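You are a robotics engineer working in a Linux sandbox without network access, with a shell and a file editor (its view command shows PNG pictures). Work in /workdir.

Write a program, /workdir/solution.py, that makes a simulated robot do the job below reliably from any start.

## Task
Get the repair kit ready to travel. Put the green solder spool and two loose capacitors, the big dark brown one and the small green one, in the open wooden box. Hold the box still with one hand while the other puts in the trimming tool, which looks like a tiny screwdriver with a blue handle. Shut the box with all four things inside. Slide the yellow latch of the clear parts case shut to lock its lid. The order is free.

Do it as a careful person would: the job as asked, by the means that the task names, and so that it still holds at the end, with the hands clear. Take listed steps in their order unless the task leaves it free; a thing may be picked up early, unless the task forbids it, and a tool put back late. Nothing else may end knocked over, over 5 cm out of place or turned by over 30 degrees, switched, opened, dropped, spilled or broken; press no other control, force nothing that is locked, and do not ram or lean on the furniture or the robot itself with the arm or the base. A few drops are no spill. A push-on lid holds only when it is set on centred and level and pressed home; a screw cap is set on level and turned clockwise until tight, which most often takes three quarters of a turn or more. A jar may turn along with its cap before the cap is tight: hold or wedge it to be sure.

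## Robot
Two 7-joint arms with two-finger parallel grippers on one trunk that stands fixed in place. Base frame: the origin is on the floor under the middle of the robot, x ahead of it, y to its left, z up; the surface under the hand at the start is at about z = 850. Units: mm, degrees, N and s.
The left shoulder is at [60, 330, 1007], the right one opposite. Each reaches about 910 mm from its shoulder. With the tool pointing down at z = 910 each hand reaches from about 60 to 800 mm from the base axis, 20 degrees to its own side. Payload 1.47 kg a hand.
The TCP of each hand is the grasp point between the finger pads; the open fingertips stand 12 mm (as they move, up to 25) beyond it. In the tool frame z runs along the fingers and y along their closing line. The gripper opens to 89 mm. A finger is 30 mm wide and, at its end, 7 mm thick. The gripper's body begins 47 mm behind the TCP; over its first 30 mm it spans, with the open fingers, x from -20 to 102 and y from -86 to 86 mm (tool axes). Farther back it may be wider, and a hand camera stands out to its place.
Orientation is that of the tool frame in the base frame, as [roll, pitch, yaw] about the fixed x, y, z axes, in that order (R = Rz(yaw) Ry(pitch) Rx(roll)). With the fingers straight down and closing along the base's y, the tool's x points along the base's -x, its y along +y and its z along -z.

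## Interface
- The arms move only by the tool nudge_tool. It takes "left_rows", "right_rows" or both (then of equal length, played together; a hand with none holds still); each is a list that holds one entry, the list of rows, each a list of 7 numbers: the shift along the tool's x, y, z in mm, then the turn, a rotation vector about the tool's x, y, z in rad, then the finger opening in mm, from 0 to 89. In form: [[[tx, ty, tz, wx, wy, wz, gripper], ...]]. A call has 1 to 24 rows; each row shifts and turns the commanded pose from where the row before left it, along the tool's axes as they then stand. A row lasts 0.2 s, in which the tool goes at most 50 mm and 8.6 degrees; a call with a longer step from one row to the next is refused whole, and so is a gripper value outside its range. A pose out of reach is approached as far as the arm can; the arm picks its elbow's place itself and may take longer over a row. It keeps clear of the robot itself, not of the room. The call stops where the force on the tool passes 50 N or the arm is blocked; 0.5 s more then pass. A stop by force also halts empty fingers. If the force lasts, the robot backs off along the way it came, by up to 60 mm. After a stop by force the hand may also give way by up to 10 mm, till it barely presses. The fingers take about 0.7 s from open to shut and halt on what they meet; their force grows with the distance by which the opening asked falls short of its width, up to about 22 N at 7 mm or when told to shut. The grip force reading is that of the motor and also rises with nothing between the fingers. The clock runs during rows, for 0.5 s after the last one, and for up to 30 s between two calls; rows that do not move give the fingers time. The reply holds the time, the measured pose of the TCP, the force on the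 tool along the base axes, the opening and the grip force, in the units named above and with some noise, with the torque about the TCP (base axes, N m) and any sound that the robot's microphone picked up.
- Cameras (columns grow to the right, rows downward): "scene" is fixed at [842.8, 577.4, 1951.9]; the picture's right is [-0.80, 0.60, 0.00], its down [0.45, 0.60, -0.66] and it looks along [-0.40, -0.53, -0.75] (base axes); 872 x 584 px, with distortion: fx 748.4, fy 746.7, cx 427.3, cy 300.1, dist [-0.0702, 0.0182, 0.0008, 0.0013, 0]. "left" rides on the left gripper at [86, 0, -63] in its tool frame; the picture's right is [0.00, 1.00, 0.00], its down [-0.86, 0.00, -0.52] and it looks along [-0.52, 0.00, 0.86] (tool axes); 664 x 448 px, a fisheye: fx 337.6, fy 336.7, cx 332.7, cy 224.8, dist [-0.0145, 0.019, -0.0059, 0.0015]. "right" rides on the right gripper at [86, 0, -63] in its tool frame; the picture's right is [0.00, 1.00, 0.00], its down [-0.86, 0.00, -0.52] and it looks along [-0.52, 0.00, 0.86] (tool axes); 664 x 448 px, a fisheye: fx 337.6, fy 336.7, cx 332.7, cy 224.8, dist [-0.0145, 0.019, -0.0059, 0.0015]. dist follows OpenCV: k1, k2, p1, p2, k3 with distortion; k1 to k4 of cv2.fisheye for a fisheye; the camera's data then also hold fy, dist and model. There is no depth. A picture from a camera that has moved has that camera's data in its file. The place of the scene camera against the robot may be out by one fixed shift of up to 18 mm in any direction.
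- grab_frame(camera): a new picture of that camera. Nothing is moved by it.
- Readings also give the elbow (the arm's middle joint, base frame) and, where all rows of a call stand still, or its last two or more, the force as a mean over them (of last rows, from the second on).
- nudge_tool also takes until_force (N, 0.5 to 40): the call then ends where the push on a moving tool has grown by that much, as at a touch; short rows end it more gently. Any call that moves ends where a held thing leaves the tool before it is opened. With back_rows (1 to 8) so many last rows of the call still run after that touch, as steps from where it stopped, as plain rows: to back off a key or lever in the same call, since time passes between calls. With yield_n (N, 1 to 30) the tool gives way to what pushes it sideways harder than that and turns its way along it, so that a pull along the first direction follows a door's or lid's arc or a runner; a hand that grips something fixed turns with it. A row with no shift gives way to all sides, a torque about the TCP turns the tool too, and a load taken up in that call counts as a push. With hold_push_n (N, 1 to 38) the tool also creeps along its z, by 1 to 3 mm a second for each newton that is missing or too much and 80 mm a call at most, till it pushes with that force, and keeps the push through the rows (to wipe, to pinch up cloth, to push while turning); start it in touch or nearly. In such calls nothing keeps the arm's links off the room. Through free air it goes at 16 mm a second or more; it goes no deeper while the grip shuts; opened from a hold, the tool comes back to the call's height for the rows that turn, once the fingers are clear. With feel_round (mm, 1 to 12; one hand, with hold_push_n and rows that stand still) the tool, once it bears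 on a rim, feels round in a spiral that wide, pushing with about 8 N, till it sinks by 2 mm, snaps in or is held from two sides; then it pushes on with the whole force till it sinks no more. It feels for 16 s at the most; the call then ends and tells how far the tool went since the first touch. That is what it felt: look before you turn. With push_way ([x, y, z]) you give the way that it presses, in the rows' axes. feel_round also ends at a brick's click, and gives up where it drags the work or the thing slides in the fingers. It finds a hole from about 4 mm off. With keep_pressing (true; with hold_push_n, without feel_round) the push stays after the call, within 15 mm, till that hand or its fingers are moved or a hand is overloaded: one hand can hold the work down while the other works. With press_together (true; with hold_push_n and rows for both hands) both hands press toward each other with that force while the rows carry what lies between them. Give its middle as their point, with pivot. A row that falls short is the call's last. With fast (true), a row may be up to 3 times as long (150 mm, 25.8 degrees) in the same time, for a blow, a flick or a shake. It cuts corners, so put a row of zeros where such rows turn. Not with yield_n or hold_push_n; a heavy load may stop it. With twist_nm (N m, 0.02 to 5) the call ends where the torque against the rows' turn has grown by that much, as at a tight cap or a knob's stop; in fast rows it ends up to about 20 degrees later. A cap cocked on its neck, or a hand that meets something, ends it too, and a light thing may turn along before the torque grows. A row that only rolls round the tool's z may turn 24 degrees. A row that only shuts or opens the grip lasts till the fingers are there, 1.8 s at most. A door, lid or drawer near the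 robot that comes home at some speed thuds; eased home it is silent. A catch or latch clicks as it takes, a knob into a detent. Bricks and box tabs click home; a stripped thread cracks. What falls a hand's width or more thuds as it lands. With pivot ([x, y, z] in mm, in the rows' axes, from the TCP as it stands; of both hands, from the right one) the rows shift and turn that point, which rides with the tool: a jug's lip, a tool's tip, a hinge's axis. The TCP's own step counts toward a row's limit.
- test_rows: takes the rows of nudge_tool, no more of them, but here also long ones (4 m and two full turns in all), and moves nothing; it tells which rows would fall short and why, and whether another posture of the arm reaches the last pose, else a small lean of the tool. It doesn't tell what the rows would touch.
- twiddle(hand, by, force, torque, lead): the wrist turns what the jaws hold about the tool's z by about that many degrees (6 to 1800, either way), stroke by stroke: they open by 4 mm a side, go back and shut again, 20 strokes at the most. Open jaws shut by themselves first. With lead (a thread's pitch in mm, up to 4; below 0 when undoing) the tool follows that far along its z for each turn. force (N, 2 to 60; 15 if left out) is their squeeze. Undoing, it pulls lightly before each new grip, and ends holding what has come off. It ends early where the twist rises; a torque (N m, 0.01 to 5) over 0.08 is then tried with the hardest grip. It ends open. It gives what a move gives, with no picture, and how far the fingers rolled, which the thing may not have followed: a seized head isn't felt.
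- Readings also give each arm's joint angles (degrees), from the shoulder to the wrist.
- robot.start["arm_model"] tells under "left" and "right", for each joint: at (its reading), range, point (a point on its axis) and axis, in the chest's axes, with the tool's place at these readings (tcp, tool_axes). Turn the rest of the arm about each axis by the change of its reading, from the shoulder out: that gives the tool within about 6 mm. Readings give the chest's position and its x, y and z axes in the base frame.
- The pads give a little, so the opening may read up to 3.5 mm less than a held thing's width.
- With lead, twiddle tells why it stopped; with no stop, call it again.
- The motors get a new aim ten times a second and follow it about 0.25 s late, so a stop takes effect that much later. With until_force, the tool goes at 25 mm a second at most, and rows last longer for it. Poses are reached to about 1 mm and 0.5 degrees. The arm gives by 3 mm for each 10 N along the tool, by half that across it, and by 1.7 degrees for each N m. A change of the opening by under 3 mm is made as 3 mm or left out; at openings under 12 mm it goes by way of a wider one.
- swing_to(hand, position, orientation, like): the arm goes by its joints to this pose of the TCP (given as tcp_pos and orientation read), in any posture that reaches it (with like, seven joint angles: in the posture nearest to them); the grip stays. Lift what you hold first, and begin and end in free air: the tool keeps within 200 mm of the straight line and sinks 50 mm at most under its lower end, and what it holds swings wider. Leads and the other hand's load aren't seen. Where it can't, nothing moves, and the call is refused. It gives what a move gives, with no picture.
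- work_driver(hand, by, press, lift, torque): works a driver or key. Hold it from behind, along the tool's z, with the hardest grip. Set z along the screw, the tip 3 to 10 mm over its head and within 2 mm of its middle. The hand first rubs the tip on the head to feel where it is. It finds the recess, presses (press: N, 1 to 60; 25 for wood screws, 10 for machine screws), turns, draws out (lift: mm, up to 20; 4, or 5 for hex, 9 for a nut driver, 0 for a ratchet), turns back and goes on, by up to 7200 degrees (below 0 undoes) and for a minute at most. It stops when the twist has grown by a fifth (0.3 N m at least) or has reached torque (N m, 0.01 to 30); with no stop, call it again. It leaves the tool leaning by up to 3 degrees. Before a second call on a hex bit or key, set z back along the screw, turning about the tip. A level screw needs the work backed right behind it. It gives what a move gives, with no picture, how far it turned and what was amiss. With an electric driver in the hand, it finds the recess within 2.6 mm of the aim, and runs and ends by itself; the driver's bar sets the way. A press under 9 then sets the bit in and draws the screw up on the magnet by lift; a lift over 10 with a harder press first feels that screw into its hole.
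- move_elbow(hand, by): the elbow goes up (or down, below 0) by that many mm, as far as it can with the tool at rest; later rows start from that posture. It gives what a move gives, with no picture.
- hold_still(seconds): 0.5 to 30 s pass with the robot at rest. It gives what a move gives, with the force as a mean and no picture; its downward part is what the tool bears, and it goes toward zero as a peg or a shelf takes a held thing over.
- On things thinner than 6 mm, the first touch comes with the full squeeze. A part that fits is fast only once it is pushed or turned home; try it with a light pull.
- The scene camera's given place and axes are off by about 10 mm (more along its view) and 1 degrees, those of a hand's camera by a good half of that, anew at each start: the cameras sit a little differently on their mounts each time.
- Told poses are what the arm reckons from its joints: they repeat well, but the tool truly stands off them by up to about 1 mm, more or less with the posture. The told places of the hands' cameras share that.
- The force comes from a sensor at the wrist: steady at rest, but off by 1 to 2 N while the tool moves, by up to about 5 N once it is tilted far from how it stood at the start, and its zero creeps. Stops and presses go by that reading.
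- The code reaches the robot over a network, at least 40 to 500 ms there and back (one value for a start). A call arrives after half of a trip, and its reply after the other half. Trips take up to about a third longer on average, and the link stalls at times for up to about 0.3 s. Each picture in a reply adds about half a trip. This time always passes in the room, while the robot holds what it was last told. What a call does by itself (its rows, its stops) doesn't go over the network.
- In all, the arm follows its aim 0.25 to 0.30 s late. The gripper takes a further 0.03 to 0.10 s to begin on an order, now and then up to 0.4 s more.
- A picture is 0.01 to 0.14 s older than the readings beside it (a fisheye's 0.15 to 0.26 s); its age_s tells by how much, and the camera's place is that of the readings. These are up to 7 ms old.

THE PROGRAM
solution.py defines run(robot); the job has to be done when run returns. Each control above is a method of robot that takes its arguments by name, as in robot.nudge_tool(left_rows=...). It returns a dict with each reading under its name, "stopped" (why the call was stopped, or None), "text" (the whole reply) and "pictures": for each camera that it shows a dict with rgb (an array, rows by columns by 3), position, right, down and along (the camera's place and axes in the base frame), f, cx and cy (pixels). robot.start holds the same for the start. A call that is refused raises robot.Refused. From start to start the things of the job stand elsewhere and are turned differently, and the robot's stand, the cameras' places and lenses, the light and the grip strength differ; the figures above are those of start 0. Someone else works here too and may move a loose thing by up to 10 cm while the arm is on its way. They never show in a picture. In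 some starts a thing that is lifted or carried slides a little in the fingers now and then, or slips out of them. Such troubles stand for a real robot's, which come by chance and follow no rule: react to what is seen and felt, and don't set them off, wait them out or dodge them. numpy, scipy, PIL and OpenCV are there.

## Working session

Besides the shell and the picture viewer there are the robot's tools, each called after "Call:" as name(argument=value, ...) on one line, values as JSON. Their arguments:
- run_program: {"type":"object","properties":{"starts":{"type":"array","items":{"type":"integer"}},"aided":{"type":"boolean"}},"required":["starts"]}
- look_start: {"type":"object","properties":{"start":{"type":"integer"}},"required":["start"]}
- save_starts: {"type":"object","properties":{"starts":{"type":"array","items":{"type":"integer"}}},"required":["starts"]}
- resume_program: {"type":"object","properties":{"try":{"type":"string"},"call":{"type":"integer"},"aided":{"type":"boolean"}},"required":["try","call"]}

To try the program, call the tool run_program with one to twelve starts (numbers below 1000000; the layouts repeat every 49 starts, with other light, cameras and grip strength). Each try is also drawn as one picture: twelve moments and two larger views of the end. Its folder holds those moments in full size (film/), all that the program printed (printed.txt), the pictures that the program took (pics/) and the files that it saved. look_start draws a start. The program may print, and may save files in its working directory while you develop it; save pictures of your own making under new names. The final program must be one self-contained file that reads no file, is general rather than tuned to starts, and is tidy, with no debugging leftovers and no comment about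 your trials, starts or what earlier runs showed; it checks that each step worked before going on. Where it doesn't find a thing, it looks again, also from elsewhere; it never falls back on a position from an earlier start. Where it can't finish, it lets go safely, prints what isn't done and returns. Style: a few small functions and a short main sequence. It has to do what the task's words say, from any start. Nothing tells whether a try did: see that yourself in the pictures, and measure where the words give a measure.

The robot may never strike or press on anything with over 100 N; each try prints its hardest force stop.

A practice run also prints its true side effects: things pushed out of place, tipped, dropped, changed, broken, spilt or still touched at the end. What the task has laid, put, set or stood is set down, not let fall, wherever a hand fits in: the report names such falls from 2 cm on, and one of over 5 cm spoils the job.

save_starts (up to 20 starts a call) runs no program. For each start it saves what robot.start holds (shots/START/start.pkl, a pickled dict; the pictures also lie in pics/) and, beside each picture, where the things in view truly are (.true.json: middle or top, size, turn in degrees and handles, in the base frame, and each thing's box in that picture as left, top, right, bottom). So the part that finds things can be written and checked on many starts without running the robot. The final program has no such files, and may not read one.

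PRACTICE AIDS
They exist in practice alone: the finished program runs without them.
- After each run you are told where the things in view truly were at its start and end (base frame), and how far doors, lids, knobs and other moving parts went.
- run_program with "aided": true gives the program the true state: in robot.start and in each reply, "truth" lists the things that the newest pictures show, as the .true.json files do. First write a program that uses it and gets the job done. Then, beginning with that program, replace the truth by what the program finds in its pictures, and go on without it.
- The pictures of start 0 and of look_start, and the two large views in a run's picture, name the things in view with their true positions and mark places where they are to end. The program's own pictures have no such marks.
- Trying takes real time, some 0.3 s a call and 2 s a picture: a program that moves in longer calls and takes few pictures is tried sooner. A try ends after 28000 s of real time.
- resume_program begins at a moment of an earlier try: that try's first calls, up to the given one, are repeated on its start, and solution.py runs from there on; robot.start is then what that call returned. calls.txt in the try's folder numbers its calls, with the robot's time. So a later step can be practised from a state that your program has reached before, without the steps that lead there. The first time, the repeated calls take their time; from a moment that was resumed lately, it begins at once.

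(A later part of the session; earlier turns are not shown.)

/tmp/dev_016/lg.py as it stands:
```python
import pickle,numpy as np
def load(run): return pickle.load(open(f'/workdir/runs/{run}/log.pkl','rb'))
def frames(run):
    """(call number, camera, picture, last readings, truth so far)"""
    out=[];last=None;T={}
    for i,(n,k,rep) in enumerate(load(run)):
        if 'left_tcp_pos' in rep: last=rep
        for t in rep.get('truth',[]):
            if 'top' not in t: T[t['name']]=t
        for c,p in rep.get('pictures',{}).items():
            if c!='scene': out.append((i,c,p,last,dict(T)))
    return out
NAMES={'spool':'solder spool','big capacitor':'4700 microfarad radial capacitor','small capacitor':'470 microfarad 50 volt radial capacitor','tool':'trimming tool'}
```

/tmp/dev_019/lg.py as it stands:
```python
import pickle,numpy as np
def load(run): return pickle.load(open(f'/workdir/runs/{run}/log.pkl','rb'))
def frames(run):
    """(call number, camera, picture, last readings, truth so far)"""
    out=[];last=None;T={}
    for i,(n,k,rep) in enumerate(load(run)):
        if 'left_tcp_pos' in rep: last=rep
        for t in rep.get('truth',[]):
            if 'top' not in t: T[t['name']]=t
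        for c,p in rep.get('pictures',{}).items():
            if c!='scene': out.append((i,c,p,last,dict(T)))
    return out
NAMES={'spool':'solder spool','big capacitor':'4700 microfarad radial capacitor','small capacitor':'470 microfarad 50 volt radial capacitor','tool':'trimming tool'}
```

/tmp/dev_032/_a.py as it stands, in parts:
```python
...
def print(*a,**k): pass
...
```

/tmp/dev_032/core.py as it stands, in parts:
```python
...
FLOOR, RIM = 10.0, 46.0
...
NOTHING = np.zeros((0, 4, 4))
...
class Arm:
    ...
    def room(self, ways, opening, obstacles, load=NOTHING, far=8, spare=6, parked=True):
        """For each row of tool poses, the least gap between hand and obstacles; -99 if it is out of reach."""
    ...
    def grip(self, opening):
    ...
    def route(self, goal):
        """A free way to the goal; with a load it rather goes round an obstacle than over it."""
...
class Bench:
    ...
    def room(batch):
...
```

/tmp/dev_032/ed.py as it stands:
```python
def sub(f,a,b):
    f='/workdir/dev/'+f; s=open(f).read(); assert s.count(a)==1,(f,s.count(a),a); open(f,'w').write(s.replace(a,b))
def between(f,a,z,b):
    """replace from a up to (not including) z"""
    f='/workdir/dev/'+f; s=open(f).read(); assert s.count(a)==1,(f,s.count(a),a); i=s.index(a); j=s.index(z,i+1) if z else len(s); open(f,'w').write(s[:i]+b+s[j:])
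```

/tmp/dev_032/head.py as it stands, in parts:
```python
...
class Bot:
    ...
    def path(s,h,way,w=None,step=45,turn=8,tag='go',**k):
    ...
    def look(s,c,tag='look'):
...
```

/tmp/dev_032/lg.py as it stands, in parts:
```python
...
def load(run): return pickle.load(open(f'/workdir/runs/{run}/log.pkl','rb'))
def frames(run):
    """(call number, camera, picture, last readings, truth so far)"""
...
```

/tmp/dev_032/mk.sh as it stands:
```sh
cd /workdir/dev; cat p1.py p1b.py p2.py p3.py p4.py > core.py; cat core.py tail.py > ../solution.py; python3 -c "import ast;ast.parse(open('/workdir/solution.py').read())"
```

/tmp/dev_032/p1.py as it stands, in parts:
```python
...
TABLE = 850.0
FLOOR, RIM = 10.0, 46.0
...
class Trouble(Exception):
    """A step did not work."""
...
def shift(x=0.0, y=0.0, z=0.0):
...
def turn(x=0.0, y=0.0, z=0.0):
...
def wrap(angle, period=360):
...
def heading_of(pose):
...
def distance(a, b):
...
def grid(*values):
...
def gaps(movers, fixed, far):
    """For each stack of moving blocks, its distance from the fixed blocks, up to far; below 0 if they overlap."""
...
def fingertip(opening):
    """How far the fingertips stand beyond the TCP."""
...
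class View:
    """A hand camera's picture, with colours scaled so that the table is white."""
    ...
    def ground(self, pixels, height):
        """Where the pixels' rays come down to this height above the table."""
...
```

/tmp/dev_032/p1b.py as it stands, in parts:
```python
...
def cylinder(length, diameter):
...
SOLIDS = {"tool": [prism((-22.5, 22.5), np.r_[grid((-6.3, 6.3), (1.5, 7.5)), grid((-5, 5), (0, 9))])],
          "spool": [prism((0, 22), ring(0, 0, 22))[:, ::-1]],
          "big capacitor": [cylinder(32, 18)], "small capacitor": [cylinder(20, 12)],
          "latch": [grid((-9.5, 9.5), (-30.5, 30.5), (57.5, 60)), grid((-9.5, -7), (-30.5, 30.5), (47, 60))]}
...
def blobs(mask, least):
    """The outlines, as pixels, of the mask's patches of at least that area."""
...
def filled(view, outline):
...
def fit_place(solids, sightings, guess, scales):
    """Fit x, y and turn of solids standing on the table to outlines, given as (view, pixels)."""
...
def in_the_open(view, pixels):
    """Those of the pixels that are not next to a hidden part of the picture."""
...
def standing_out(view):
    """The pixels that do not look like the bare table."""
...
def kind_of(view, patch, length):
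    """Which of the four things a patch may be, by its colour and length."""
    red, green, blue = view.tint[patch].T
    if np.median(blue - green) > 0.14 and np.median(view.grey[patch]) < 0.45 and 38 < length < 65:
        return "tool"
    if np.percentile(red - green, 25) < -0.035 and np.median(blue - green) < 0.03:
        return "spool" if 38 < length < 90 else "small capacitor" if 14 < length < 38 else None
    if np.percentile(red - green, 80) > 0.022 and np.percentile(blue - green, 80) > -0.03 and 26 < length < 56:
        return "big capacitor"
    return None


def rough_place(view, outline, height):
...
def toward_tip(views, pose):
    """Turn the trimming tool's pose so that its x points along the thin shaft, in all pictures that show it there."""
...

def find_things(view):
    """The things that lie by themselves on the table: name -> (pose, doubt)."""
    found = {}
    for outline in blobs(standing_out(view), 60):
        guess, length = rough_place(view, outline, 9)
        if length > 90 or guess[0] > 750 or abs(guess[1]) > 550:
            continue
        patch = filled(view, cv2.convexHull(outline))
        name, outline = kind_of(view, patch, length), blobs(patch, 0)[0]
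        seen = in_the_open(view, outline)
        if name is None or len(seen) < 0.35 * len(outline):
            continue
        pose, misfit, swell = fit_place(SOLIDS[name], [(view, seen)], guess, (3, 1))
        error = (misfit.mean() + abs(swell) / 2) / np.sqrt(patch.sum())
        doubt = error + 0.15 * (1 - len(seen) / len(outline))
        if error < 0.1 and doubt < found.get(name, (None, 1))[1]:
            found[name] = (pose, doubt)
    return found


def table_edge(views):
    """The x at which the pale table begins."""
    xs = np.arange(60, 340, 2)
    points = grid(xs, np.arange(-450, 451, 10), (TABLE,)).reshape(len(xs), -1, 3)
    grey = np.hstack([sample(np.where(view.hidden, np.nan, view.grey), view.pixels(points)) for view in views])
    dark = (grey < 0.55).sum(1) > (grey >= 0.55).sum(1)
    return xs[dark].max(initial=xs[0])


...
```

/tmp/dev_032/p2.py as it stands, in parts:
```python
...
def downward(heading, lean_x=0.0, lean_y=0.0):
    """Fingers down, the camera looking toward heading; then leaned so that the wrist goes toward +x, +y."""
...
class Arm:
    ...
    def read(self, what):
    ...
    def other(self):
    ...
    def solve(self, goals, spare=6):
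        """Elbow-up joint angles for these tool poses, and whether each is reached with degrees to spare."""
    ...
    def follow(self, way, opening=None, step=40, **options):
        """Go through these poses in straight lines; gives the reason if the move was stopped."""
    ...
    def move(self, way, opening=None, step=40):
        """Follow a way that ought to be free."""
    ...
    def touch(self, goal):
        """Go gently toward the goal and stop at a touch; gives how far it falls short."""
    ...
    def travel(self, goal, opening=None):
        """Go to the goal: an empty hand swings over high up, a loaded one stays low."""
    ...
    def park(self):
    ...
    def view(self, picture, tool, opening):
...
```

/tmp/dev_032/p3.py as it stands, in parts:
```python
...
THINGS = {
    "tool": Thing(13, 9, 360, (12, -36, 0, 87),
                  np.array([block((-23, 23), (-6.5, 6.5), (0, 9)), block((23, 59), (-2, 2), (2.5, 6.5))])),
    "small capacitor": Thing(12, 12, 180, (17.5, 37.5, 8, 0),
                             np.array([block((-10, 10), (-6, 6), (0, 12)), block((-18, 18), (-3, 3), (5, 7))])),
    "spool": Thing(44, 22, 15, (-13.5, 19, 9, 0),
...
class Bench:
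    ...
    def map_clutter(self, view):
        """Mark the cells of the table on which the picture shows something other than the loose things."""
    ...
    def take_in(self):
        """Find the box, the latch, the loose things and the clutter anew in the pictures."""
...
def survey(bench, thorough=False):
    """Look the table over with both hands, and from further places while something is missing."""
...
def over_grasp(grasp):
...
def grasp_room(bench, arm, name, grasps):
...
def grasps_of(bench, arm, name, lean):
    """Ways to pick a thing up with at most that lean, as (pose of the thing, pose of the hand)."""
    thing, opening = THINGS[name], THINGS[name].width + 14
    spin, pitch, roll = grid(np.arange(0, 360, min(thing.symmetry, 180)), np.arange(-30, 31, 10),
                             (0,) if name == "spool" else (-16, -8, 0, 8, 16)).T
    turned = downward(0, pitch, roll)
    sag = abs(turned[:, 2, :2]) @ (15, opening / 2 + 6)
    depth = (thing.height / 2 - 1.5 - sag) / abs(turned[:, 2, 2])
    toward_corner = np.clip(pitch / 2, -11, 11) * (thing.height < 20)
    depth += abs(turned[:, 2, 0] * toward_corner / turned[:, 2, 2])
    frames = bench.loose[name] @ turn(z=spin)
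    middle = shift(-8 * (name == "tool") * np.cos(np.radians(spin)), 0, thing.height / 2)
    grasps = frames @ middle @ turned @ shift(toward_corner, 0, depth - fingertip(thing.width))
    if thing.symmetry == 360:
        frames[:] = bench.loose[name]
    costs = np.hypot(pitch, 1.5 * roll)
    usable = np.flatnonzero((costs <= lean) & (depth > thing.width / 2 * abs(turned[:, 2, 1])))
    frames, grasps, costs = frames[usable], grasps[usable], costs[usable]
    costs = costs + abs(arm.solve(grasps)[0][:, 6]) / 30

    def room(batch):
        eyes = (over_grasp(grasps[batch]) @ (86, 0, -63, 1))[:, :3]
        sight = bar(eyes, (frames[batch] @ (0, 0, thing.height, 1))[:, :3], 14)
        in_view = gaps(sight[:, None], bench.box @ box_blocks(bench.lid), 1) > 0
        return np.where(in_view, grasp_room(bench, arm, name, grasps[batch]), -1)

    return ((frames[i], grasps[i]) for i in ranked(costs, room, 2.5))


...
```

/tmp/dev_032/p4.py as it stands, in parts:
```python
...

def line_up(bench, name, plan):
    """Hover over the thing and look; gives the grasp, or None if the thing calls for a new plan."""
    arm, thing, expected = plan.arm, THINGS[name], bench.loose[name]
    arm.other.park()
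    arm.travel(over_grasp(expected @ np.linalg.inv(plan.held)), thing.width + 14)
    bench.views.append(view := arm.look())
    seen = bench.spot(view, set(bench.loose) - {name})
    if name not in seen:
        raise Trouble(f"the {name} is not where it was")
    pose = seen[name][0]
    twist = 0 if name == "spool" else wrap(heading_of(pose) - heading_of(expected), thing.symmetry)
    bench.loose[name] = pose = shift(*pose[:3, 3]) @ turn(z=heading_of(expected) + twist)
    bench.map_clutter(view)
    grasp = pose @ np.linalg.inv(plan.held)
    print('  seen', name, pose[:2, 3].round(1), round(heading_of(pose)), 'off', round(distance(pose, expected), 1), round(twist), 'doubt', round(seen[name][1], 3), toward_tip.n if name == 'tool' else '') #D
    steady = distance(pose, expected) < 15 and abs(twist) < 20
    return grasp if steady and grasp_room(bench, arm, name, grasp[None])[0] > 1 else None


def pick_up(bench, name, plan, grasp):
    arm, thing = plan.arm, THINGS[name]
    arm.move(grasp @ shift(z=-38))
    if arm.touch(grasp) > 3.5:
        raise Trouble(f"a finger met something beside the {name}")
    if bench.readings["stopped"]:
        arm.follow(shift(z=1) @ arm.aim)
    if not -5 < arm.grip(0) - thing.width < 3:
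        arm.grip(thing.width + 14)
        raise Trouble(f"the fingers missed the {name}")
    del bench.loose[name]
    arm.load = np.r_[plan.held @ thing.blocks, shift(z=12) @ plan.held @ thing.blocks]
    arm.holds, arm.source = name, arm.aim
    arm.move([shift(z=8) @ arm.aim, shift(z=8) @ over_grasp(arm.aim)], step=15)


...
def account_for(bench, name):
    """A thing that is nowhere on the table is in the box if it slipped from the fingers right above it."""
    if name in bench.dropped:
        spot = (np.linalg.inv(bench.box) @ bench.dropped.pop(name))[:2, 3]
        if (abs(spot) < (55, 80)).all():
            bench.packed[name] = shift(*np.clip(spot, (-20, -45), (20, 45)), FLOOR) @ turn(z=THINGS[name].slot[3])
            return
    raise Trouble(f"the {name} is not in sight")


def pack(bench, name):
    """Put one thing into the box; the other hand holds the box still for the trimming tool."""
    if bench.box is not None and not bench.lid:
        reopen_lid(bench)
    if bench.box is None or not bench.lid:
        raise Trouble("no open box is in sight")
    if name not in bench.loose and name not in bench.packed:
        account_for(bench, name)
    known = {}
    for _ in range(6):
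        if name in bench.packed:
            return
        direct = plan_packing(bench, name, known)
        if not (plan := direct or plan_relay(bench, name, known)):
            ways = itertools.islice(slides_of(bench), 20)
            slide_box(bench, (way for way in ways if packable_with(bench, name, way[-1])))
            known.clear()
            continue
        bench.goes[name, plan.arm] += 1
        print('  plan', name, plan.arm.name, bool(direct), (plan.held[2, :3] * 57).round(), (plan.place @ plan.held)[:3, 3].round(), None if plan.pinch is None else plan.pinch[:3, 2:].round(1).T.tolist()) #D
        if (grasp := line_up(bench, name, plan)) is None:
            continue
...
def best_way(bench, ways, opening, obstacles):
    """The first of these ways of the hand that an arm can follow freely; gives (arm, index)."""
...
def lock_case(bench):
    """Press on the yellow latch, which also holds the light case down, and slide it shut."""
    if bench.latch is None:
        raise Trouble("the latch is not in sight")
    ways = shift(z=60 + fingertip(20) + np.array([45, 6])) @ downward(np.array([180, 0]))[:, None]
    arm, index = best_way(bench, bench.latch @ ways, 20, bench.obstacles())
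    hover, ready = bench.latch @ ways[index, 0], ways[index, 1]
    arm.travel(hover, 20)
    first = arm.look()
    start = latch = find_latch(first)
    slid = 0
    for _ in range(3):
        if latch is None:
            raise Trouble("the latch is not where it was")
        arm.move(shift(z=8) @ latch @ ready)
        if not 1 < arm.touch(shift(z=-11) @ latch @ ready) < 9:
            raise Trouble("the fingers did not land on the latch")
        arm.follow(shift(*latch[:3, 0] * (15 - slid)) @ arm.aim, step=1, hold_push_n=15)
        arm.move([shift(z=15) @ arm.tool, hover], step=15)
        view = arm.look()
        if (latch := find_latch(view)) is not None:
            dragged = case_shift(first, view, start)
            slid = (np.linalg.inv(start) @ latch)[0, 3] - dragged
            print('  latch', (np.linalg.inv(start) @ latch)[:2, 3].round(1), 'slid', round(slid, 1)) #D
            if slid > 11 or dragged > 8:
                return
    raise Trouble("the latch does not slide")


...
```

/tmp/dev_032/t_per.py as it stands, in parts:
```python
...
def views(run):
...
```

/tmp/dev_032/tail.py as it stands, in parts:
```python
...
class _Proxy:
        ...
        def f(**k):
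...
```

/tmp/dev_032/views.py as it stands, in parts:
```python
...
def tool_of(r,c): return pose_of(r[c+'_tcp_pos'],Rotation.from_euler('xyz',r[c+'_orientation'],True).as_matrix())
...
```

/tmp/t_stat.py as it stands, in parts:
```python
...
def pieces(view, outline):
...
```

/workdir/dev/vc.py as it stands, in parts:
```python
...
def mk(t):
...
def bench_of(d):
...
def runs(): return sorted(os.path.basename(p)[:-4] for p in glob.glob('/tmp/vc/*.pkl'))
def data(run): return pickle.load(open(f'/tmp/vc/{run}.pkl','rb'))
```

```bash
cd /workdir/dev; cat > /tmp/t_s3.py <<'EOF'
import pickle,numpy as np
np.set_printoptions(precision=3,suppress=True,linewidth=170)
S=pickle.load(open('/tmp/stat0.pkl','rb'))+pickle.load(open('/tmp/stat1.pkl','rb'))
for n in ('spool','small capacitor'):
    X=[s for s in S if s['name']==n and s['off']<20]
    for k in ('rg','bg'):
        print(n,k,[np.percentile([s[k][j] for s in X],(0,50,100)) for j in range(3)])
import sys,re; sys.path.insert(0,'/workdir/dev')
from vc import *; from views import tool_of
for run in ('028_start56','028_start58','028_start61','029_start62','029_start64'):
    L=open(f'/workdir/runs/{run}/out.txt').read().split('\n')
    k=next(i for i,l in enumerate(L) if 'DROP big' in l)
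    want=[int(l.split()[1]) for l in L[k:] if 'grab_frame' in l][:7]
    m=next(re.search(r"'big': \(([-\d.]+), ([-\d.]+)",l) for l in L[k:] if 'survey' in l and "'big'" in l); xy=np.array([float(m[1]),float(m[2])])
    print(run,xy,end=' ')
    for i,c,p,r,T in frames(run):
        if i in want:
            v=View(p)
            for o in blobs(standing_out(v),60):
                g,ln=rough_place(v,o,9)
                if np.linalg.norm(g[:2]-xy)<30 and 24<ln<60:
                    r_,g_,b_=v.tint[filled(v,cv2.convexHull(o))].T; print('(%.3f %.3f)'%(np.percentile(r_-g_,80),np.percentile(b_-g_,80)),end='')
    print()
EOF
python3 /tmp/t_s3.py
```

```text
spool rg [array([-0.247, -0.203, -0.076]), array([-0.216, -0.142, -0.033]), array([-0.111, -0.066, -0.01 ])]
spool bg [array([-0.16 , -0.13 , -0.053]), array([-0.142, -0.096, -0.023]), array([-0.072, -0.043, -0.001])]
small capacitor rg [array([-0.13, -0.07, -0.05]), array([-0.067, -0.048, -0.022]), array([-0.041, -0.019,  0.002])]
small capacitor bg [array([-0.08 , -0.034, -0.008]), array([-0.034, -0.008,  0.01 ]), array([-0.007,  0.017,  0.03 ])]
028_start56 [401.  40.] (0.064 0.001)(0.068 0.001)(0.043 0.009)(0.061 0.010)(0.064 0.000)(0.096 -0.008)
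028_start58 [ 362. -140.] (0.084 0.024)(0.072 0.027)(0.083 0.039)(0.054 0.034)(0.064 0.040)(0.079 0.038)(0.096 0.049)
028_start61 [ 207. -173.] (0.063 0.026)(0.048 0.038)(0.028 0.045)(0.027 0.034)(0.080 0.052)
029_start62 [385. -38.] (0.067 0.026)(0.066 0.030)(0.082 0.018)(0.066 -0.003)(0.072 -0.003)(0.075 0.020)(0.120 -0.005)
029_start64 [288. 102.] (0.079 -0.017)(0.091 -0.018)(0.089 -0.016)
```

```bash
cd /workdir/dev; python3 - <<'EOF'
from ed import sub, between
sub('p1b.py','''    if np.percentile(red - green, 25) < -0.035 and np.median(blue - green) < 0.03:
        return "spool" if 38 < length < 90 else "small capacitor" if 14 < length < 38 else None
    if np.percentile(red - green, 80) > 0.022 and np.percentile(blue - green, 80) > -0.03 and 26 < length < 56:
        return "big capacitor"
    return None
''','''    if np.percentile(red - green, 15) < -0.035 and np.percentile(blue - green, 15) < -0.02 and 38 < length < 90:
        return "spool"
    if np.percentile(red - green, 25) < -0.035 and np.median(blue - green) < 0.03:
        return "small capacitor" if 14 < length < 38 else None
    brown, sheen = np.percentile([red - green, blue - green], 80, axis=1)
    return "big capacitor" if brown > 0.022 and sheen > max(-0.03, 0.04 - brown) and 26 < length < 56 else None
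''')
s=open('p1b.py').read(); a=s.index('def find_things(view):'); z=s.index('def table_edge')
s=s[:a]+'''def pieces(view, outline):
    """The outlines of the parts of a patch that hang together only by narrow necks."""
    patch = filled(view, outline)
    scale = np.linalg.norm(view.ground(outline, 9) - view.pose[:3, 3], axis=1).min() / view.lens["f"]
    depth = scale * cv2.distanceTransform(patch.astype(np.uint8), cv2.DIST_L2, 5)
    for neck in (4, 6.5):
        for core in blobs(depth > neck, 4):
            apart = scale * cv2.distanceTransform((~filled(view, core)).astype(np.uint8), cv2.DIST_L2, 5)
            yield from blobs(patch & (apart < 1.3 * neck), 60)


def recognise(view, outline):
    """What a patch may be, as (name, pose, doubt). The pose of a spool that stands on its rims is raised."""
    guess, length = rough_place(view, outline, 9)
    if length > 90 or guess[0] > 750 or abs(guess[1]) > 550:
        return
    patch = filled(view, cv2.convexHull(outline))
    name, outline = kind_of(view, patch, length), blobs(patch, 0)[0]
    seen = in_the_open(view, outline)
    if name is None or len(seen) < 0.35 * len(outline):
        return
    standing = [([cylinder(22, 44)], 22, spin) for spin in (0, 60, 120) if name == "spool"]
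    for solids, rise, spin in [(SOLIDS[name], 0, 0), *standing]:
        pose, misfit, swell = fit_place(solids, [(view, seen)], guess + (0, 0, spin), (3, 1))
        error = (misfit.mean() + abs(swell) / 2) / np.sqrt(patch.sum()) + 0.008 * bool(rise)
        if error < 0.1:
            yield name, shift(z=rise) @ pose, error + 0.15 * (1 - len(seen) / len(outline))


def standing(pose):
    return pose[2, 3] > TABLE + 11


def find_things(view):
    """The things that lie on the table: name -> (pose, doubt)."""
    found = []
    for outline in blobs(standing_out(view), 60):
        found += (whole := list(recognise(view, outline)))
        if all(doubt > 0.05 for _, _, doubt in whole):
            found += [sighting for piece in pieces(view, outline) for sighting in recognise(view, piece)]
    return {name: (pose, doubt) for name, pose, doubt in sorted(found, key=lambda sighting: -sighting[2])}


'''+s[z:]
s=s.replace("    standing = [([cyl","    on_rims = [([cyl").replace("*standing]:","*on_rims]:")
open('p1b.py','w').write(s)

sub('p3.py','''    spin, pitch, roll = grid(np.arange(0, 360, min(thing.symmetry, 180)), np.arange(-30, 31, 10),
                             (0,) if name == "spool" else (-16, -8, 0, 8, 16)).T
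''','''    styles = grid(np.arange(0, 360, min(thing.symmetry, 180)), np.arange(-30, 31, 10),
                  (0,) if name == "spool" else (-16, -8, 0, 8, 16), (0, -11, 11))
    spin, pitch, roll, off_middle = styles[styles[:, 1] * styles[:, 3] == 0].T
''')
sub('p3.py','''    middle = shift(-8 * (name == "tool") * np.cos(np.radians(spin)), 0, thing.height / 2)''','''    middle = shift(off_middle - 8 * (name == "tool") * np.cos(np.radians(spin)), 0, thing.height / 2)''')
sub('p3.py','''    costs = costs + abs(arm.solve(grasps)[0][:, 6]) / 30
''','''    costs = costs + abs(arm.solve(grasps)[0][:, 6]) / 30 + 5 * abs(off_middle[usable])
''')
s=open('p4.py').read(); a=s.index('def line_up('); z=s.index('def pick_up(')
s=s[:a]+'''def look_again(bench, arm, name):
    """Correct a thing's pose from a close picture; gives whether it lies about as was thought."""
    expected = bench.loose[name]
    bench.views.append(view := arm.look())
    seen = bench.spot(view, set(bench.loose) - {name})
    if name not in seen:
        raise Trouble(f"the {name} is not where it was")
    pose = seen[name][0]
    twist = wrap(heading_of(pose) - heading_of(expected), 360 if name == "tool" else 180)
    twist *= name != "spool" or standing(pose)
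    bench.loose[name] = shift(*pose[:3, 3]) @ turn(z=heading_of(expected) + twist)
    bench.map_clutter(view)
    print('  seen', name, pose[:3, 3].round(1), round(heading_of(pose)), 'off', round(distance(pose, expected), 1), round(twist), 'doubt', round(seen[name][1], 3), toward_tip.n if name == 'tool' else '') #D
    return distance(pose, expected) < 15 and abs(twist) < 20


def line_up(bench, name, plan):
    """Hover over the thing and look; gives the grasp, or None if the thing calls for a new plan."""
    arm, hand = plan.arm, np.linalg.inv(plan.held)
    arm.other.park()
    arm.travel(over_grasp(bench.loose[name] @ hand), THINGS[name].width + 14)
    steady, grasp = look_again(bench, arm, name), bench.loose[name] @ hand
    return grasp if steady and grasp_room(bench, arm, name, grasp[None])[0] > 1 else None


def lay_flat(bench, name):
    """Tip over a spool that stands on its rims, toward the side with more room, with a push along its axis."""
    sides, obstacles = turn(z=np.array([0, 180])), bench.obstacles(without=name)
    fallen = bench.loose[name] @ sides[:, None] @ shift(33, 0, -22) @ THINGS[name].blocks
    sides = sides[np.argsort(-gaps(fallen, obstacles[1:], 60))]
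    push = shift([-44, -44, -9, -9], 0, np.array([75, 13, 13, 75]) + fingertip(20))
    ways = np.array([side @ push @ downward(heading, 0, lean)
                     for side in sides for lean, heading in grid((0, 20, -20), (90, -90))])
    arm, index = best_way(bench, bench.loose[name] @ ways, 20, obstacles)
    arm.travel(bench.loose[name] @ ways[index, 0], 20)
    if look_again(bench, arm, name):
        way = bench.loose[name] @ ways[index]
        arm.move(way[0])
        if arm.touch(way[1]) < 3:
            arm.touch(way[2])
        arm.move(shift(z=62) @ arm.aim, step=15)
        survey(bench)


'''+s[z:]
open('p4.py','w').write(s)
sub('p4.py','''            return
        direct = plan_packing''','''            return
        if name not in bench.loose:
            raise Trouble(f"the {name} is not in sight")
        if standing(bench.loose[name]):
            lay_flat(bench, name)
            continue
        direct = plan_packing''')
sub('p4.py','''        arm.move([shift(z=15) @ arm.tool, hover], step=15)
''','''        arm.follow(shift(z=25) @ arm.tool, step=15)
        arm.move(hover, step=15)
''')
sub('p4.py','''    """A thing that is nowhere on the table is in the box if it slipped from the fingers right above it."""
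    if name in bench.dropped:
        spot = (np.linalg.inv(bench.box) @ bench.dropped.pop(name))[:2, 3]
        if (abs(spot) < (55, 80)).all():
            bench.packed[name] = shift(*np.clip(spot, (-20, -45), (20, 45)), FLOOR) @ turn(z=THINGS[name].slot[3])
            return
    raise Trouble(f"the {name} is not in sight")
''','''    """A thing that is nowhere on the table is in the box if it slipped from the fingers right above it."""
    spot = (np.linalg.inv(bench.box) @ bench.dropped.pop(name))[:2, 3]
    if (abs(spot) < (55, 80)).all():
        bench.packed[name] = shift(*np.clip(spot, (-20, -45), (20, 45)), FLOOR) @ turn(z=THINGS[name].slot[3])
''')
sub('p4.py','''    if name not in bench.loose and name not in bench.packed:
        account_for''','''    if name in bench.dropped and name not in bench.loose and name not in bench.packed:
        account_for''')
EOF
sh mk.sh; cat > /tmp/t_reg.py <<'EOF'
import sys,time; sys.path.insert(0,'/workdir/dev')
from vc import *
for run in runs()[int(sys.argv[1])::2]:
    d=data(run); b=bench_of(d); t=time.time(); b.loose={}; b.box=None; b.take_in(); msg=[]
    for n in THINGS:
        if n not in b.loose: msg.append('MISSING '+n)
        elif distance(b.loose[n],d['loose'][n])>1 or n!='spool' and abs(wrap(heading_of(b.loose[n])-heading_of(d['loose'][n]),THINGS[n].symmetry))>3: msg.append(f"{n} {(b.loose[n]-d['loose'][n])[:3,3].round(1)}")
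    for t_ in d['C']:
        v=mk(t_); f=b.spot(v,())
        if 'spool' in f and standing(f['spool'][0]): msg.append(f"close {v.i} standing {f['spool'][1]:.3f}")
    if msg: print(run,*msg)
print('%.1f s'%(time.time()-t))
EOF
time (python3 /tmp/t_reg.py 0 & python3 /tmp/t_reg.py 1; wait)
cat > /tmp/t77b.py <<'EOF'
import sys; sys.path.insert(0,'/workdir/dev')
from vc import *; from views import tool_of
d=data('032_start77'); b=bench_of(d)
for a,c in zip(b.arms,d['corr']): a.correction=c
for i,c,p,r,T in frames('032_start77'):
    if 119<=i<=208 and i!=180:
        a=b.arms[c=='right']; v=a.view(p,tool_of(r,c),r[c+'_width']); b.views=[v]
        print(i,c[0],{k[:3]:(*q[:3,3].round().tolist(),round(heading_of(q)),round(float(e),3)) for k,(q,e) in b.spot(v,()).items()})
EOF
python3 /tmp/t77b.py
```

```text
023_start30 close 26 standing 0.143
024_start34 close 26 standing 0.140
5.3 s
024_start38 close 27 standing 0.208
032_start75 close 57 standing 0.149
032_start77 close 172 standing 0.037
5.4 s
119 l {'spo': (395.0, -109.0, 872.0, -154, 0.115)}
122 l {'spo': (398.0, -110.0, 872.0, -153, 0.109)}
125 l {'spo': (396.0, -114.0, 872.0, 59, 0.101)}
129 r {'spo': (399.0, -113.0, 850.0, 21, 0.054), 'big': (424.0, -325.0, 850.0, 21, 0.077)}
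132 r {'spo': (399.0, -113.0, 850.0, 120, 0.064), 'big': (422.0, -325.0, 850.0, 24, 0.062)}
135 r {'big': (423.0, -326.0, 850.0, -169, 0.201), 'spo': (395.0, -113.0, 872.0, -127, 0.107)}
138 r {'spo': (399.0, -115.0, 850.0, 125, 0.077)}
141 r {'spo': (397.0, -115.0, 872.0, -149, 0.057)}
144 r {'spo': (399.0, -111.0, 850.0, 30, 0.088), 'big': (423.0, -326.0, 850.0, 20, 0.064)}
147 r {'spo': (398.0, -114.0, 850.0, 118, 0.104), 'big': (423.0, -326.0, 850.0, 25, 0.038)}
150 r {}
154 l {'spo': (394.0, -110.0, 872.0, -121, 0.122)}
157 l {'spo': (399.0, -112.0, 872.0, -151, 0.063)}
160 l {}
163 l {'spo': (396.0, -105.0, 872.0, 46, 0.224)}
166 l {'spo': (399.0, -115.0, 850.0, 31, 0.054), 'big': (422.0, -325.0, 850.0, 22, 0.086)}
172 r {'spo': (398.0, -116.0, 872.0, 30, 0.037), 'big': (423.0, -325.0, 850.0, 26, 0.105)}
191 l {}
194 l {}
197 l {}
202 r {'big': (423.0, -325.0, 850.0, 19, 0.077)}
205 r {'big': (423.0, -325.0, 850.0, 23, 0.061)}
208 r {'big': (416.0, -316.0, 850.0, 82, 0.178)}
real	2m22.453s
user	4m22.083s
sys	0m6.859s
```

```bash
cd /workdir/dev; python3 - <<'EOF'
from ed import sub
sub('p1b.py','''    on_rims = [([cylinder(22, 44)], 22, spin) for spin in (0, 60, 120) if name == "spool"]
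''','''    unseen = 1 - len(seen) / len(outline)
    on_rims = [([cylinder(22, 44)], 22, spin) for spin in (0, 60, 120) if name == "spool" and unseen < 0.3]
''')
sub('p1b.py','''error + 0.15 * (1 - len(seen) / len(outline))
''','''error + 0.15 * unseen
''')
sub('p1b.py','''    seen = in_the_open(view, outline)
    if name is None or len(seen) < 0.35 * len(outline):
        return
    unseen = 1 - len(seen) / len(outline)
''','''    seen = in_the_open(view, outline)
    unseen = 1 - len(seen) / len(outline)
    if name is None or unseen > 0.65:
        return
''')
EOF
cat > /tmp/hook_rim.py <<'EOF'

_pi, _done = put_in, set()
def put_in(bench, name, plan):
    if name == "spool" and not _done:
        _done.add(1); arm = plan.arm; r = np.random.default_rng(int(abs(arm.aim[0, 3]) * 100))
        c = r.uniform((260, -260, 0), (440, 100, 360), (800, 3))
        P = shift(c[:, 0], c[:, 1], TABLE + 36) @ turn(z=c[:, 2]) @ turn(y=180) @ turn(y=78)
        P2 = shift(c[:, 0], c[:, 1], TABLE + 36) @ turn(z=c[:, 2]) @ turn(y=180) @ turn(y=-78)
        P = P if P[0, 2, 0] > 0 else P2
        ok = arm.room(np.stack([P, shift(z=80) @ P, shift(z=80) @ P @ shift(z=-60)], 1), 70, bench.obstacles(), arm.load) > 2
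        for p in P[ok][:12]:
            try: way = arm.route(shift(z=80) @ p)
            except Trouble: continue
            arm.move(way); arm.touch(p); arm.grip(56); arm.grip(70); arm.load = NOTHING
            arm.move(shift(z=80) @ arm.aim, step=10)
            print("  RIM", p[:3, 3].round()); raise Trouble("stood up")
        print("  no way to stand it up", ok.sum())
    _pi(bench, name, plan)
EOF
sh mk.sh; cat core.py /tmp/hook_rim.py tail.py > ../solution.py
```

```text
(no output)
```

Call:
run_program(starts=[72,74,75,81])

```text
start 72: the program ran to its end; ended at 671 s after 301 calls; force stops 0; side effects: none; picture: runs/033_start72/film.png
truly, at the start (base frame, mm): solder spool middle [289.0, 123.0, 861.0], turned -95.0 degrees; wooden box top [424.0, 1.0, 860.0], turned 174.0 degrees; 4700 microfarad radial capacitor middle [295.0, 12.0, 859.0], turned 56.0 degrees; wooden box middle [424.0, 1.0, 873.0], turned 174.0 degrees; 470 microfarad 50 volt radial capacitor middle [339.0, -194.0, 856.0], turned 112.0 degrees; trimming tool middle [300.0, -325.0, 854.0], turned 120.0 degrees; wooden box lid middle [488.0, -6.0, 942.0], turned to 105.0 degrees (shut 0.0, open 105.0); case latch middle [674.0, -199.0, 907.0], slid to 0.0 (shut 12.0, open 0.0); empty label core middle [400.0, -310.0, 863.0], turned -90.0 degrees; 1000 microfarad axial capacitor middle [528.0, 35.0, 862.0], turned 22.0 degrees; 1000 microfarad axial capacitor middle [525.0, 2.0, 857.0], turned -27.0 degrees; 1000 microfarad axial capacitor middle [539.0, 22.0, 857.0], turned -160.0 degrees; 1000 microfarad axial capacitor middle [560.0, 53.0, 858.0], turned 33.0 degrees; 1000 microfarad axial capacitor middle [571.0, 39.0, 857.0], turned 30.0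 degrees; 1000 microfarad axial capacitor middle [561.0, 12.0, 857.0], turned 44.0 degrees; 1000 microfarad axial capacitor middle [548.0, -14.0, 858.0], turned -14.0 degrees
truly, at the end (base frame, mm): solder spool middle [482.0, 104.0, 871.0], turned -25.0 degrees; wooden box top [460.0, 92.0, 860.0], turned 157.0 degrees; 4700 microfarad radial capacitor middle [464.0, 51.0, 869.0], turned -20.0 degrees; wooden box middle [460.0, 92.0, 873.0], turned 157.0 degrees; 470 microfarad 50 volt radial capacitor middle [454.0, 129.0, 866.0], turned 158.0 degrees; trimming tool middle [441.0, 75.0, 864.0], turned 71.0 degrees; wooden box lid middle [460.0, 92.0, 900.0], turned to -0.0 degrees (shut 0.0, open 105.0); case latch middle [689.0, -202.0, 907.0], slid to 12.5 (shut 12.0, open 0.0)
truly, parts that move: wooden box lid turns from 0 (shut) to 105 (open) degrees: 105 at the start, -0 to 105 on the way, -0 at the end; case latch slides from 12 (shut) to 0 (open) mm: 0 at the start, 0 to 12.5 on the way, 12.5 at the end; tester switch slides from 0 (shut) to 14 (open) mm: 0 at the start, 0 to 0 on the way, 0 at the end; tester start key slides from 0 (shut) to 2 (open) mm: -0 at the start, -0 to -0 on the way, -0 at the end; tester dial turns from 0 (shut) to 120 (open) degrees: 0 at the start, 0 to 0 on the way, 0 at the end; parts case lid turns from 0 (shut) to 180 (open) degrees: -0 at the start, -0 to -0 on the way, -0 at the end
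pack: the fingers did not get hold of the box's wall
pack: stood up
pack: the left hand did not get there (stopped in row 5 (left hand): the held thing left the tool; the commanded pose is now the measured one)
The repair kit is ready to travel.
cpu 180 calls 302

start 74: the program ran to its end; ended at 1845 s after 659 calls; force stops 0; side effects: none; picture: runs/033_start74/film.png
truly, at the start (base frame, mm): solder spool middle [414.0, -91.0, 861.0], turned -17.0 degrees; wooden box top [337.0, 211.0, 860.0], turned 129.0 degrees; 4700 microfarad radial capacitor middle [250.0, 82.0, 859.0], turned -104.0 degrees; wooden box middle [337.0, 211.0, 873.0], turned 129.0 degrees; 470 microfarad 50 volt radial capacitor middle [405.0, -191.0, 856.0], turned -3.0 degrees; trimming tool middle [242.0, -323.0, 854.0], turned -95.0 degrees; wooden box lid middle [378.0, 162.0, 942.0], turned to 105.0 degrees (shut 0.0, open 105.0); case latch middle [624.0, -299.0, 907.0], slid to 0.0 (shut 12.0, open 0.0); 1000 microfarad axial capacitor middle [475.0, -98.0, 857.0], turned -27.0 degrees; 1000 microfarad axial capacitor middle [500.0, -134.0, 857.0], turned -14.0 degrees; 1000 microfarad axial capacitor middle [498.0, -114.0, 858.0], turned -14.0 degrees; 1000 microfarad axial capacitor middle [478.0, -65.0, 862.0], turned 22.0 degrees; 1000 microfarad axial capacitor middle [489.0, -78.0, 857.0], turned -160.0 degrees; 1000 microfarad axial capacitor middle [523.0, -169.0, 857.0], turned -26.0 degrees; 1000 microfarad axial capacitor middle [511.0, -88.0, 857.0], turned 44.0 degrees; 1000 microfarad axial capacitor middle [526.0, -154.0, 860.0], turned 157.0 degrees
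truly, at the end (base frame, mm): solder spool middle [233.0, -146.0, 872.0], turned 83.0 degrees; wooden box top [336.0, 212.0, 860.0], turned 129.0 degrees; 4700 microfarad radial capacitor middle [314.0, 186.0, 869.0], turned 130.0 degrees; wooden box middle [336.0, 212.0, 873.0], turned 129.0 degrees; 470 microfarad 50 volt radial capacitor middle [352.0, 252.0, 866.0], turned 129.0 degrees; trimming tool middle [311.0, 208.0, 864.0], turned 39.0 degrees; wooden box lid middle [377.0, 162.0, 942.0], turned to 105.0 degrees (shut 0.0, open 105.0); case latch middle [624.0, -299.0, 907.0], slid to 0.0 (shut 12.0, open 0.0); 1000 microfarad axial capacitor middle [478.0, -65.0, 862.0], turned 22.0 degrees; 1000 microfarad axial capacitor middle [510.0, -47.0, 858.0], turned 33.0 degrees; 1000 microfarad axial capacitor middle [475.0, -98.0, 857.0], turned -27.0 degrees; 1000 microfarad axial capacitor middle [489.0, -78.0, 857.0], turned -160.0 degrees; 1000 microfarad axial capacitor middle [521.0, -61.0, 857.0], turned 30.0 degrees; 1000 microfarad axial capacitor middle [542.0, -24.0, 860.0], turned 29.0 degrees; 1000 microfarad axial capacitor middle [511.0, -88.0, 857.0], turned 44.0 degrees; 1000 microfarad axial capacitor middle [545.0, -50.0, 858.0], turned -20.0 degrees
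truly, parts that move: wooden box lid turns from 0 (shut) to 105 (open) degrees: 105 at the start, 105 to 105 on the way, 105 at the end; case latch slides from 12 (shut) to 0 (open) mm: 0 at the start, 0 to 0 on the way, 0 at the end; tester switch slides from 0 (shut) to 14 (open) mm: 0 at the start, 0 to 0 on the way, 0 at the end; tester start key slides from 0 (shut) to 2 (open) mm: -0 at the start, -0 to -0 on the way, -0 at the end; tester dial turns from 0 (shut) to 120 (open) degrees: 0 at the start, 0 to 0 on the way, 0 at the end; tester cover turns from 0 (shut) to 100 (open) degrees: -0 at the start, -0 to -0 on the way, -0 at the end; parts scale tare button slides from 0 (shut) to 2 (open) mm: -0 at the start, -0 to -0 on the way, -0 at the end
pack: the small capacitor is not in sight
pack: the small capacitor is not in sight
pack: the small capacitor is not in sight
pack: the spool is not where it was
pack: the spool is not where it was
Traceback (most recent call last):
KeyboardInterrupt: cpu cap
cpu 925 calls 660

start 75: the program ran to its end; ended at 366 s after 184 calls; force stops 0; side effects: none; picture: runs/033_start75/film.png
truly, at the start (base frame, mm): solder spool middle [405.0, -90.0, 861.0], turned -162.0 degrees; wooden box top [394.0, 186.0, 860.0], turned 42.0 degrees; 4700 microfarad radial capacitor middle [389.0, -155.0, 859.0], turned 146.0 degrees; wooden box middle [394.0, 186.0, 873.0], turned 42.0 degrees; 470 microfarad 50 volt radial capacitor middle [441.0, -292.0, 856.0], turned -137.0 degrees; trimming tool middle [451.0, -201.0, 854.0], turned 70.0 degrees; wooden box lid middle [347.0, 143.0, 942.0], turned to 105.0 degrees (shut 0.0, open 105.0); case latch middle [624.0, -299.0, 907.0], slid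 to 0.0 (shut 12.0, open 0.0); 1000 microfarad axial capacitor middle [478.0, -65.0, 862.0], turned 22.0 degrees; 1000 microfarad axial capacitor middle [510.0, -47.0, 858.0], turned 33.0 degrees; 1000 microfarad axial capacitor middle [542.0, -24.0, 860.0], turned 29.0 degrees; 1000 microfarad axial capacitor middle [489.0, -78.0, 857.0], turned -160.0 degrees; 1000 microfarad axial capacitor middle [521.0, -61.0, 857.0], turned 30.0 degrees; 1000 microfarad axial capacitor middle [475.0, -98.0, 857.0], turned -27.0 degrees; 1000 microfarad axial capacitor middle [545.0, -50.0, 858.0], turned -20.0 degrees; 1000 microfarad axial capacitor middle [511.0, -88.0, 857.0], turned 44.0 degrees
truly, at the end (base frame, mm): solder spool middle [371.0, 189.0, 871.0], turned 86.0 degrees; wooden box top [394.0, 186.0, 860.0], turned 42.0 degrees; 4700 microfarad radial capacitor middle [406.0, 150.0, 869.0], turned -139.0 degrees; wooden box middle [394.0, 186.0, 873.0], turned 42.0 degrees; 470 microfarad 50 volt radial capacitor middle [379.0, 224.0, 866.0], turned -138.0 degrees; trimming tool middle [417.0, 180.0, 864.0], turned 129.0 degrees; wooden box lid middle [394.0, 186.0, 900.0], turned to -0.0 degrees (shut 0.0, open 105.0); case latch middle [639.0, -302.0, 907.0], slid to 12.5 (shut 12.0, open 0.0)
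truly, parts that move: wooden box lid turns from 0 (shut) to 105 (open) degrees: 105 at the start, -0 to 105 on the way, -0 at the end; case latch slides from 12 (shut) to 0 (open) mm: 0 at the start, 0 to 12.5 on the way, 12.5 at the end; tester switch slides from 0 (shut) to 14 (open) mm: 0 at the start, 0 to 0 on the way, 0 at the end; tester start key slides from 0 (shut) to 2 (open) mm: -0 at the start, -0 to -0 on the way, -0 at the end; tester dial turns from 0 (shut) to 120 (open) degrees: 0 at the start, 0 to 0 on the way, 0 at the end; tester cover turns from 0 (shut) to 100 (open) degrees: -0 at the start, -0 to -0 on the way, -0 at the end; parts case lid turns from 0 (shut) to 180 (open) degrees: -0 at the start, -0 to -0 on the way, -0 at the end
pack: stood up
The repair kit is ready to travel.
cpu 36 calls 185

start 81: the program ran to its end; ended at 1116 s after 453 calls; force stops 0; side effects: none; picture: runs/033_start81/film.png
truly, at the start (base frame, mm): solder spool middle [327.0, -136.0, 861.0], turned -106.0 degrees; wooden box top [412.0, 99.0, 860.0], turned 86.0 degrees; 4700 microfarad radial capacitor middle [385.0, -256.0, 859.0], turned -145.0 degrees; wooden box middle [412.0, 99.0, 873.0], turned 86.0 degrees; 470 microfarad 50 volt radial capacitor middle [228.0, -273.0, 856.0], turned -109.0 degrees; trimming tool middle [401.0, -172.0, 854.0], turned -122.0 degrees; wooden box lid middle [408.0, 35.0, 942.0], turned to 105.0 degrees (shut 0.0, open 105.0); case latch middle [624.0, -249.0, 907.0], slid to 0.0 (shut 12.0, open 0.0); empty label core middle [350.0, -360.0, 863.0], turned -90.0 degrees; 1000 microfarad axial capacitor middle [478.0, -15.0, 862.0], turned 22.0 degrees; 1000 microfarad axial capacitor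 middle [510.0, 3.0, 858.0], turned 33.0 degrees; 1000 microfarad axial capacitor middle [489.0, -28.0, 857.0], turned -160.0 degrees; 1000 microfarad axial capacitor middle [475.0, -48.0, 857.0], turned -27.0 degrees; 1000 microfarad axial capacitor middle [521.0, -11.0, 857.0], turned 30.0 degrees; film capacitor middle [536.0, -194.0, 854.0], turned -136.0 degrees; 680 microfarad radial capacitor middle [501.0, -340.0, 856.0], turned -95.0 degrees
truly, at the end (base frame, mm): solder spool middle [341.0, 8.0, 872.0], turned -123.0 degrees; wooden box top [412.0, 99.0, 860.0], turned 86.0 degrees; 4700 microfarad radial capacitor middle [444.0, 81.0, 869.0], turned -94.0 degrees; wooden box middle [412.0, 99.0, 873.0], turned 86.0 degrees; 470 microfarad 50 volt radial capacitor middle [375.0, 115.0, 866.0], turned -93.0 degrees; trimming tool middle [434.0, 109.0, 864.0], turned 174.0 degrees; wooden box lid middle [408.0, 35.0, 942.0], turned to 105.0 degrees (shut 0.0, open 105.0); case latch middle [638.0, -252.0, 907.0], slid to 12.3 (shut 12.0, open 0.0)
truly, parts that move: wooden box lid turns from 0 (shut) to 105 (open) degrees: 105 at the start, 104.8 to 105 on the way, 105 at the end; case latch slides from 12 (shut) to 0 (open) mm: 0 at the start, 0 to 12.5 on the way, 12.3 at the end; tester switch slides from 0 (shut) to 14 (open) mm: 0 at the start, 0 to 0 on the way, 0 at the end; tester start key slides from 0 (shut) to 2 (open) mm: -0 at the start, -0 to -0 on the way, -0 at the end; tester dial turns from 0 (shut) to 120 (open) degrees: 0 at the start, 0 to 0 on the way, 0 at the end; tester cover turns from 0 (shut) to 100 (open) degrees: -0 at the start, -0 to -0 on the way, -0 at the end; parts case lid turns from 0 (shut) to 180 (open) degrees: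 -0 at the start, -0 to -0 on the way, -0 at the end
pack: neither hand can get there
pack: neither hand can get there
pack: neither hand can get there
pack: neither hand can get there
pack: neither hand can get there
pack: neither hand can get there
Not done: the spool is not in the box; the box is not shut
cpu 392 calls 454
```

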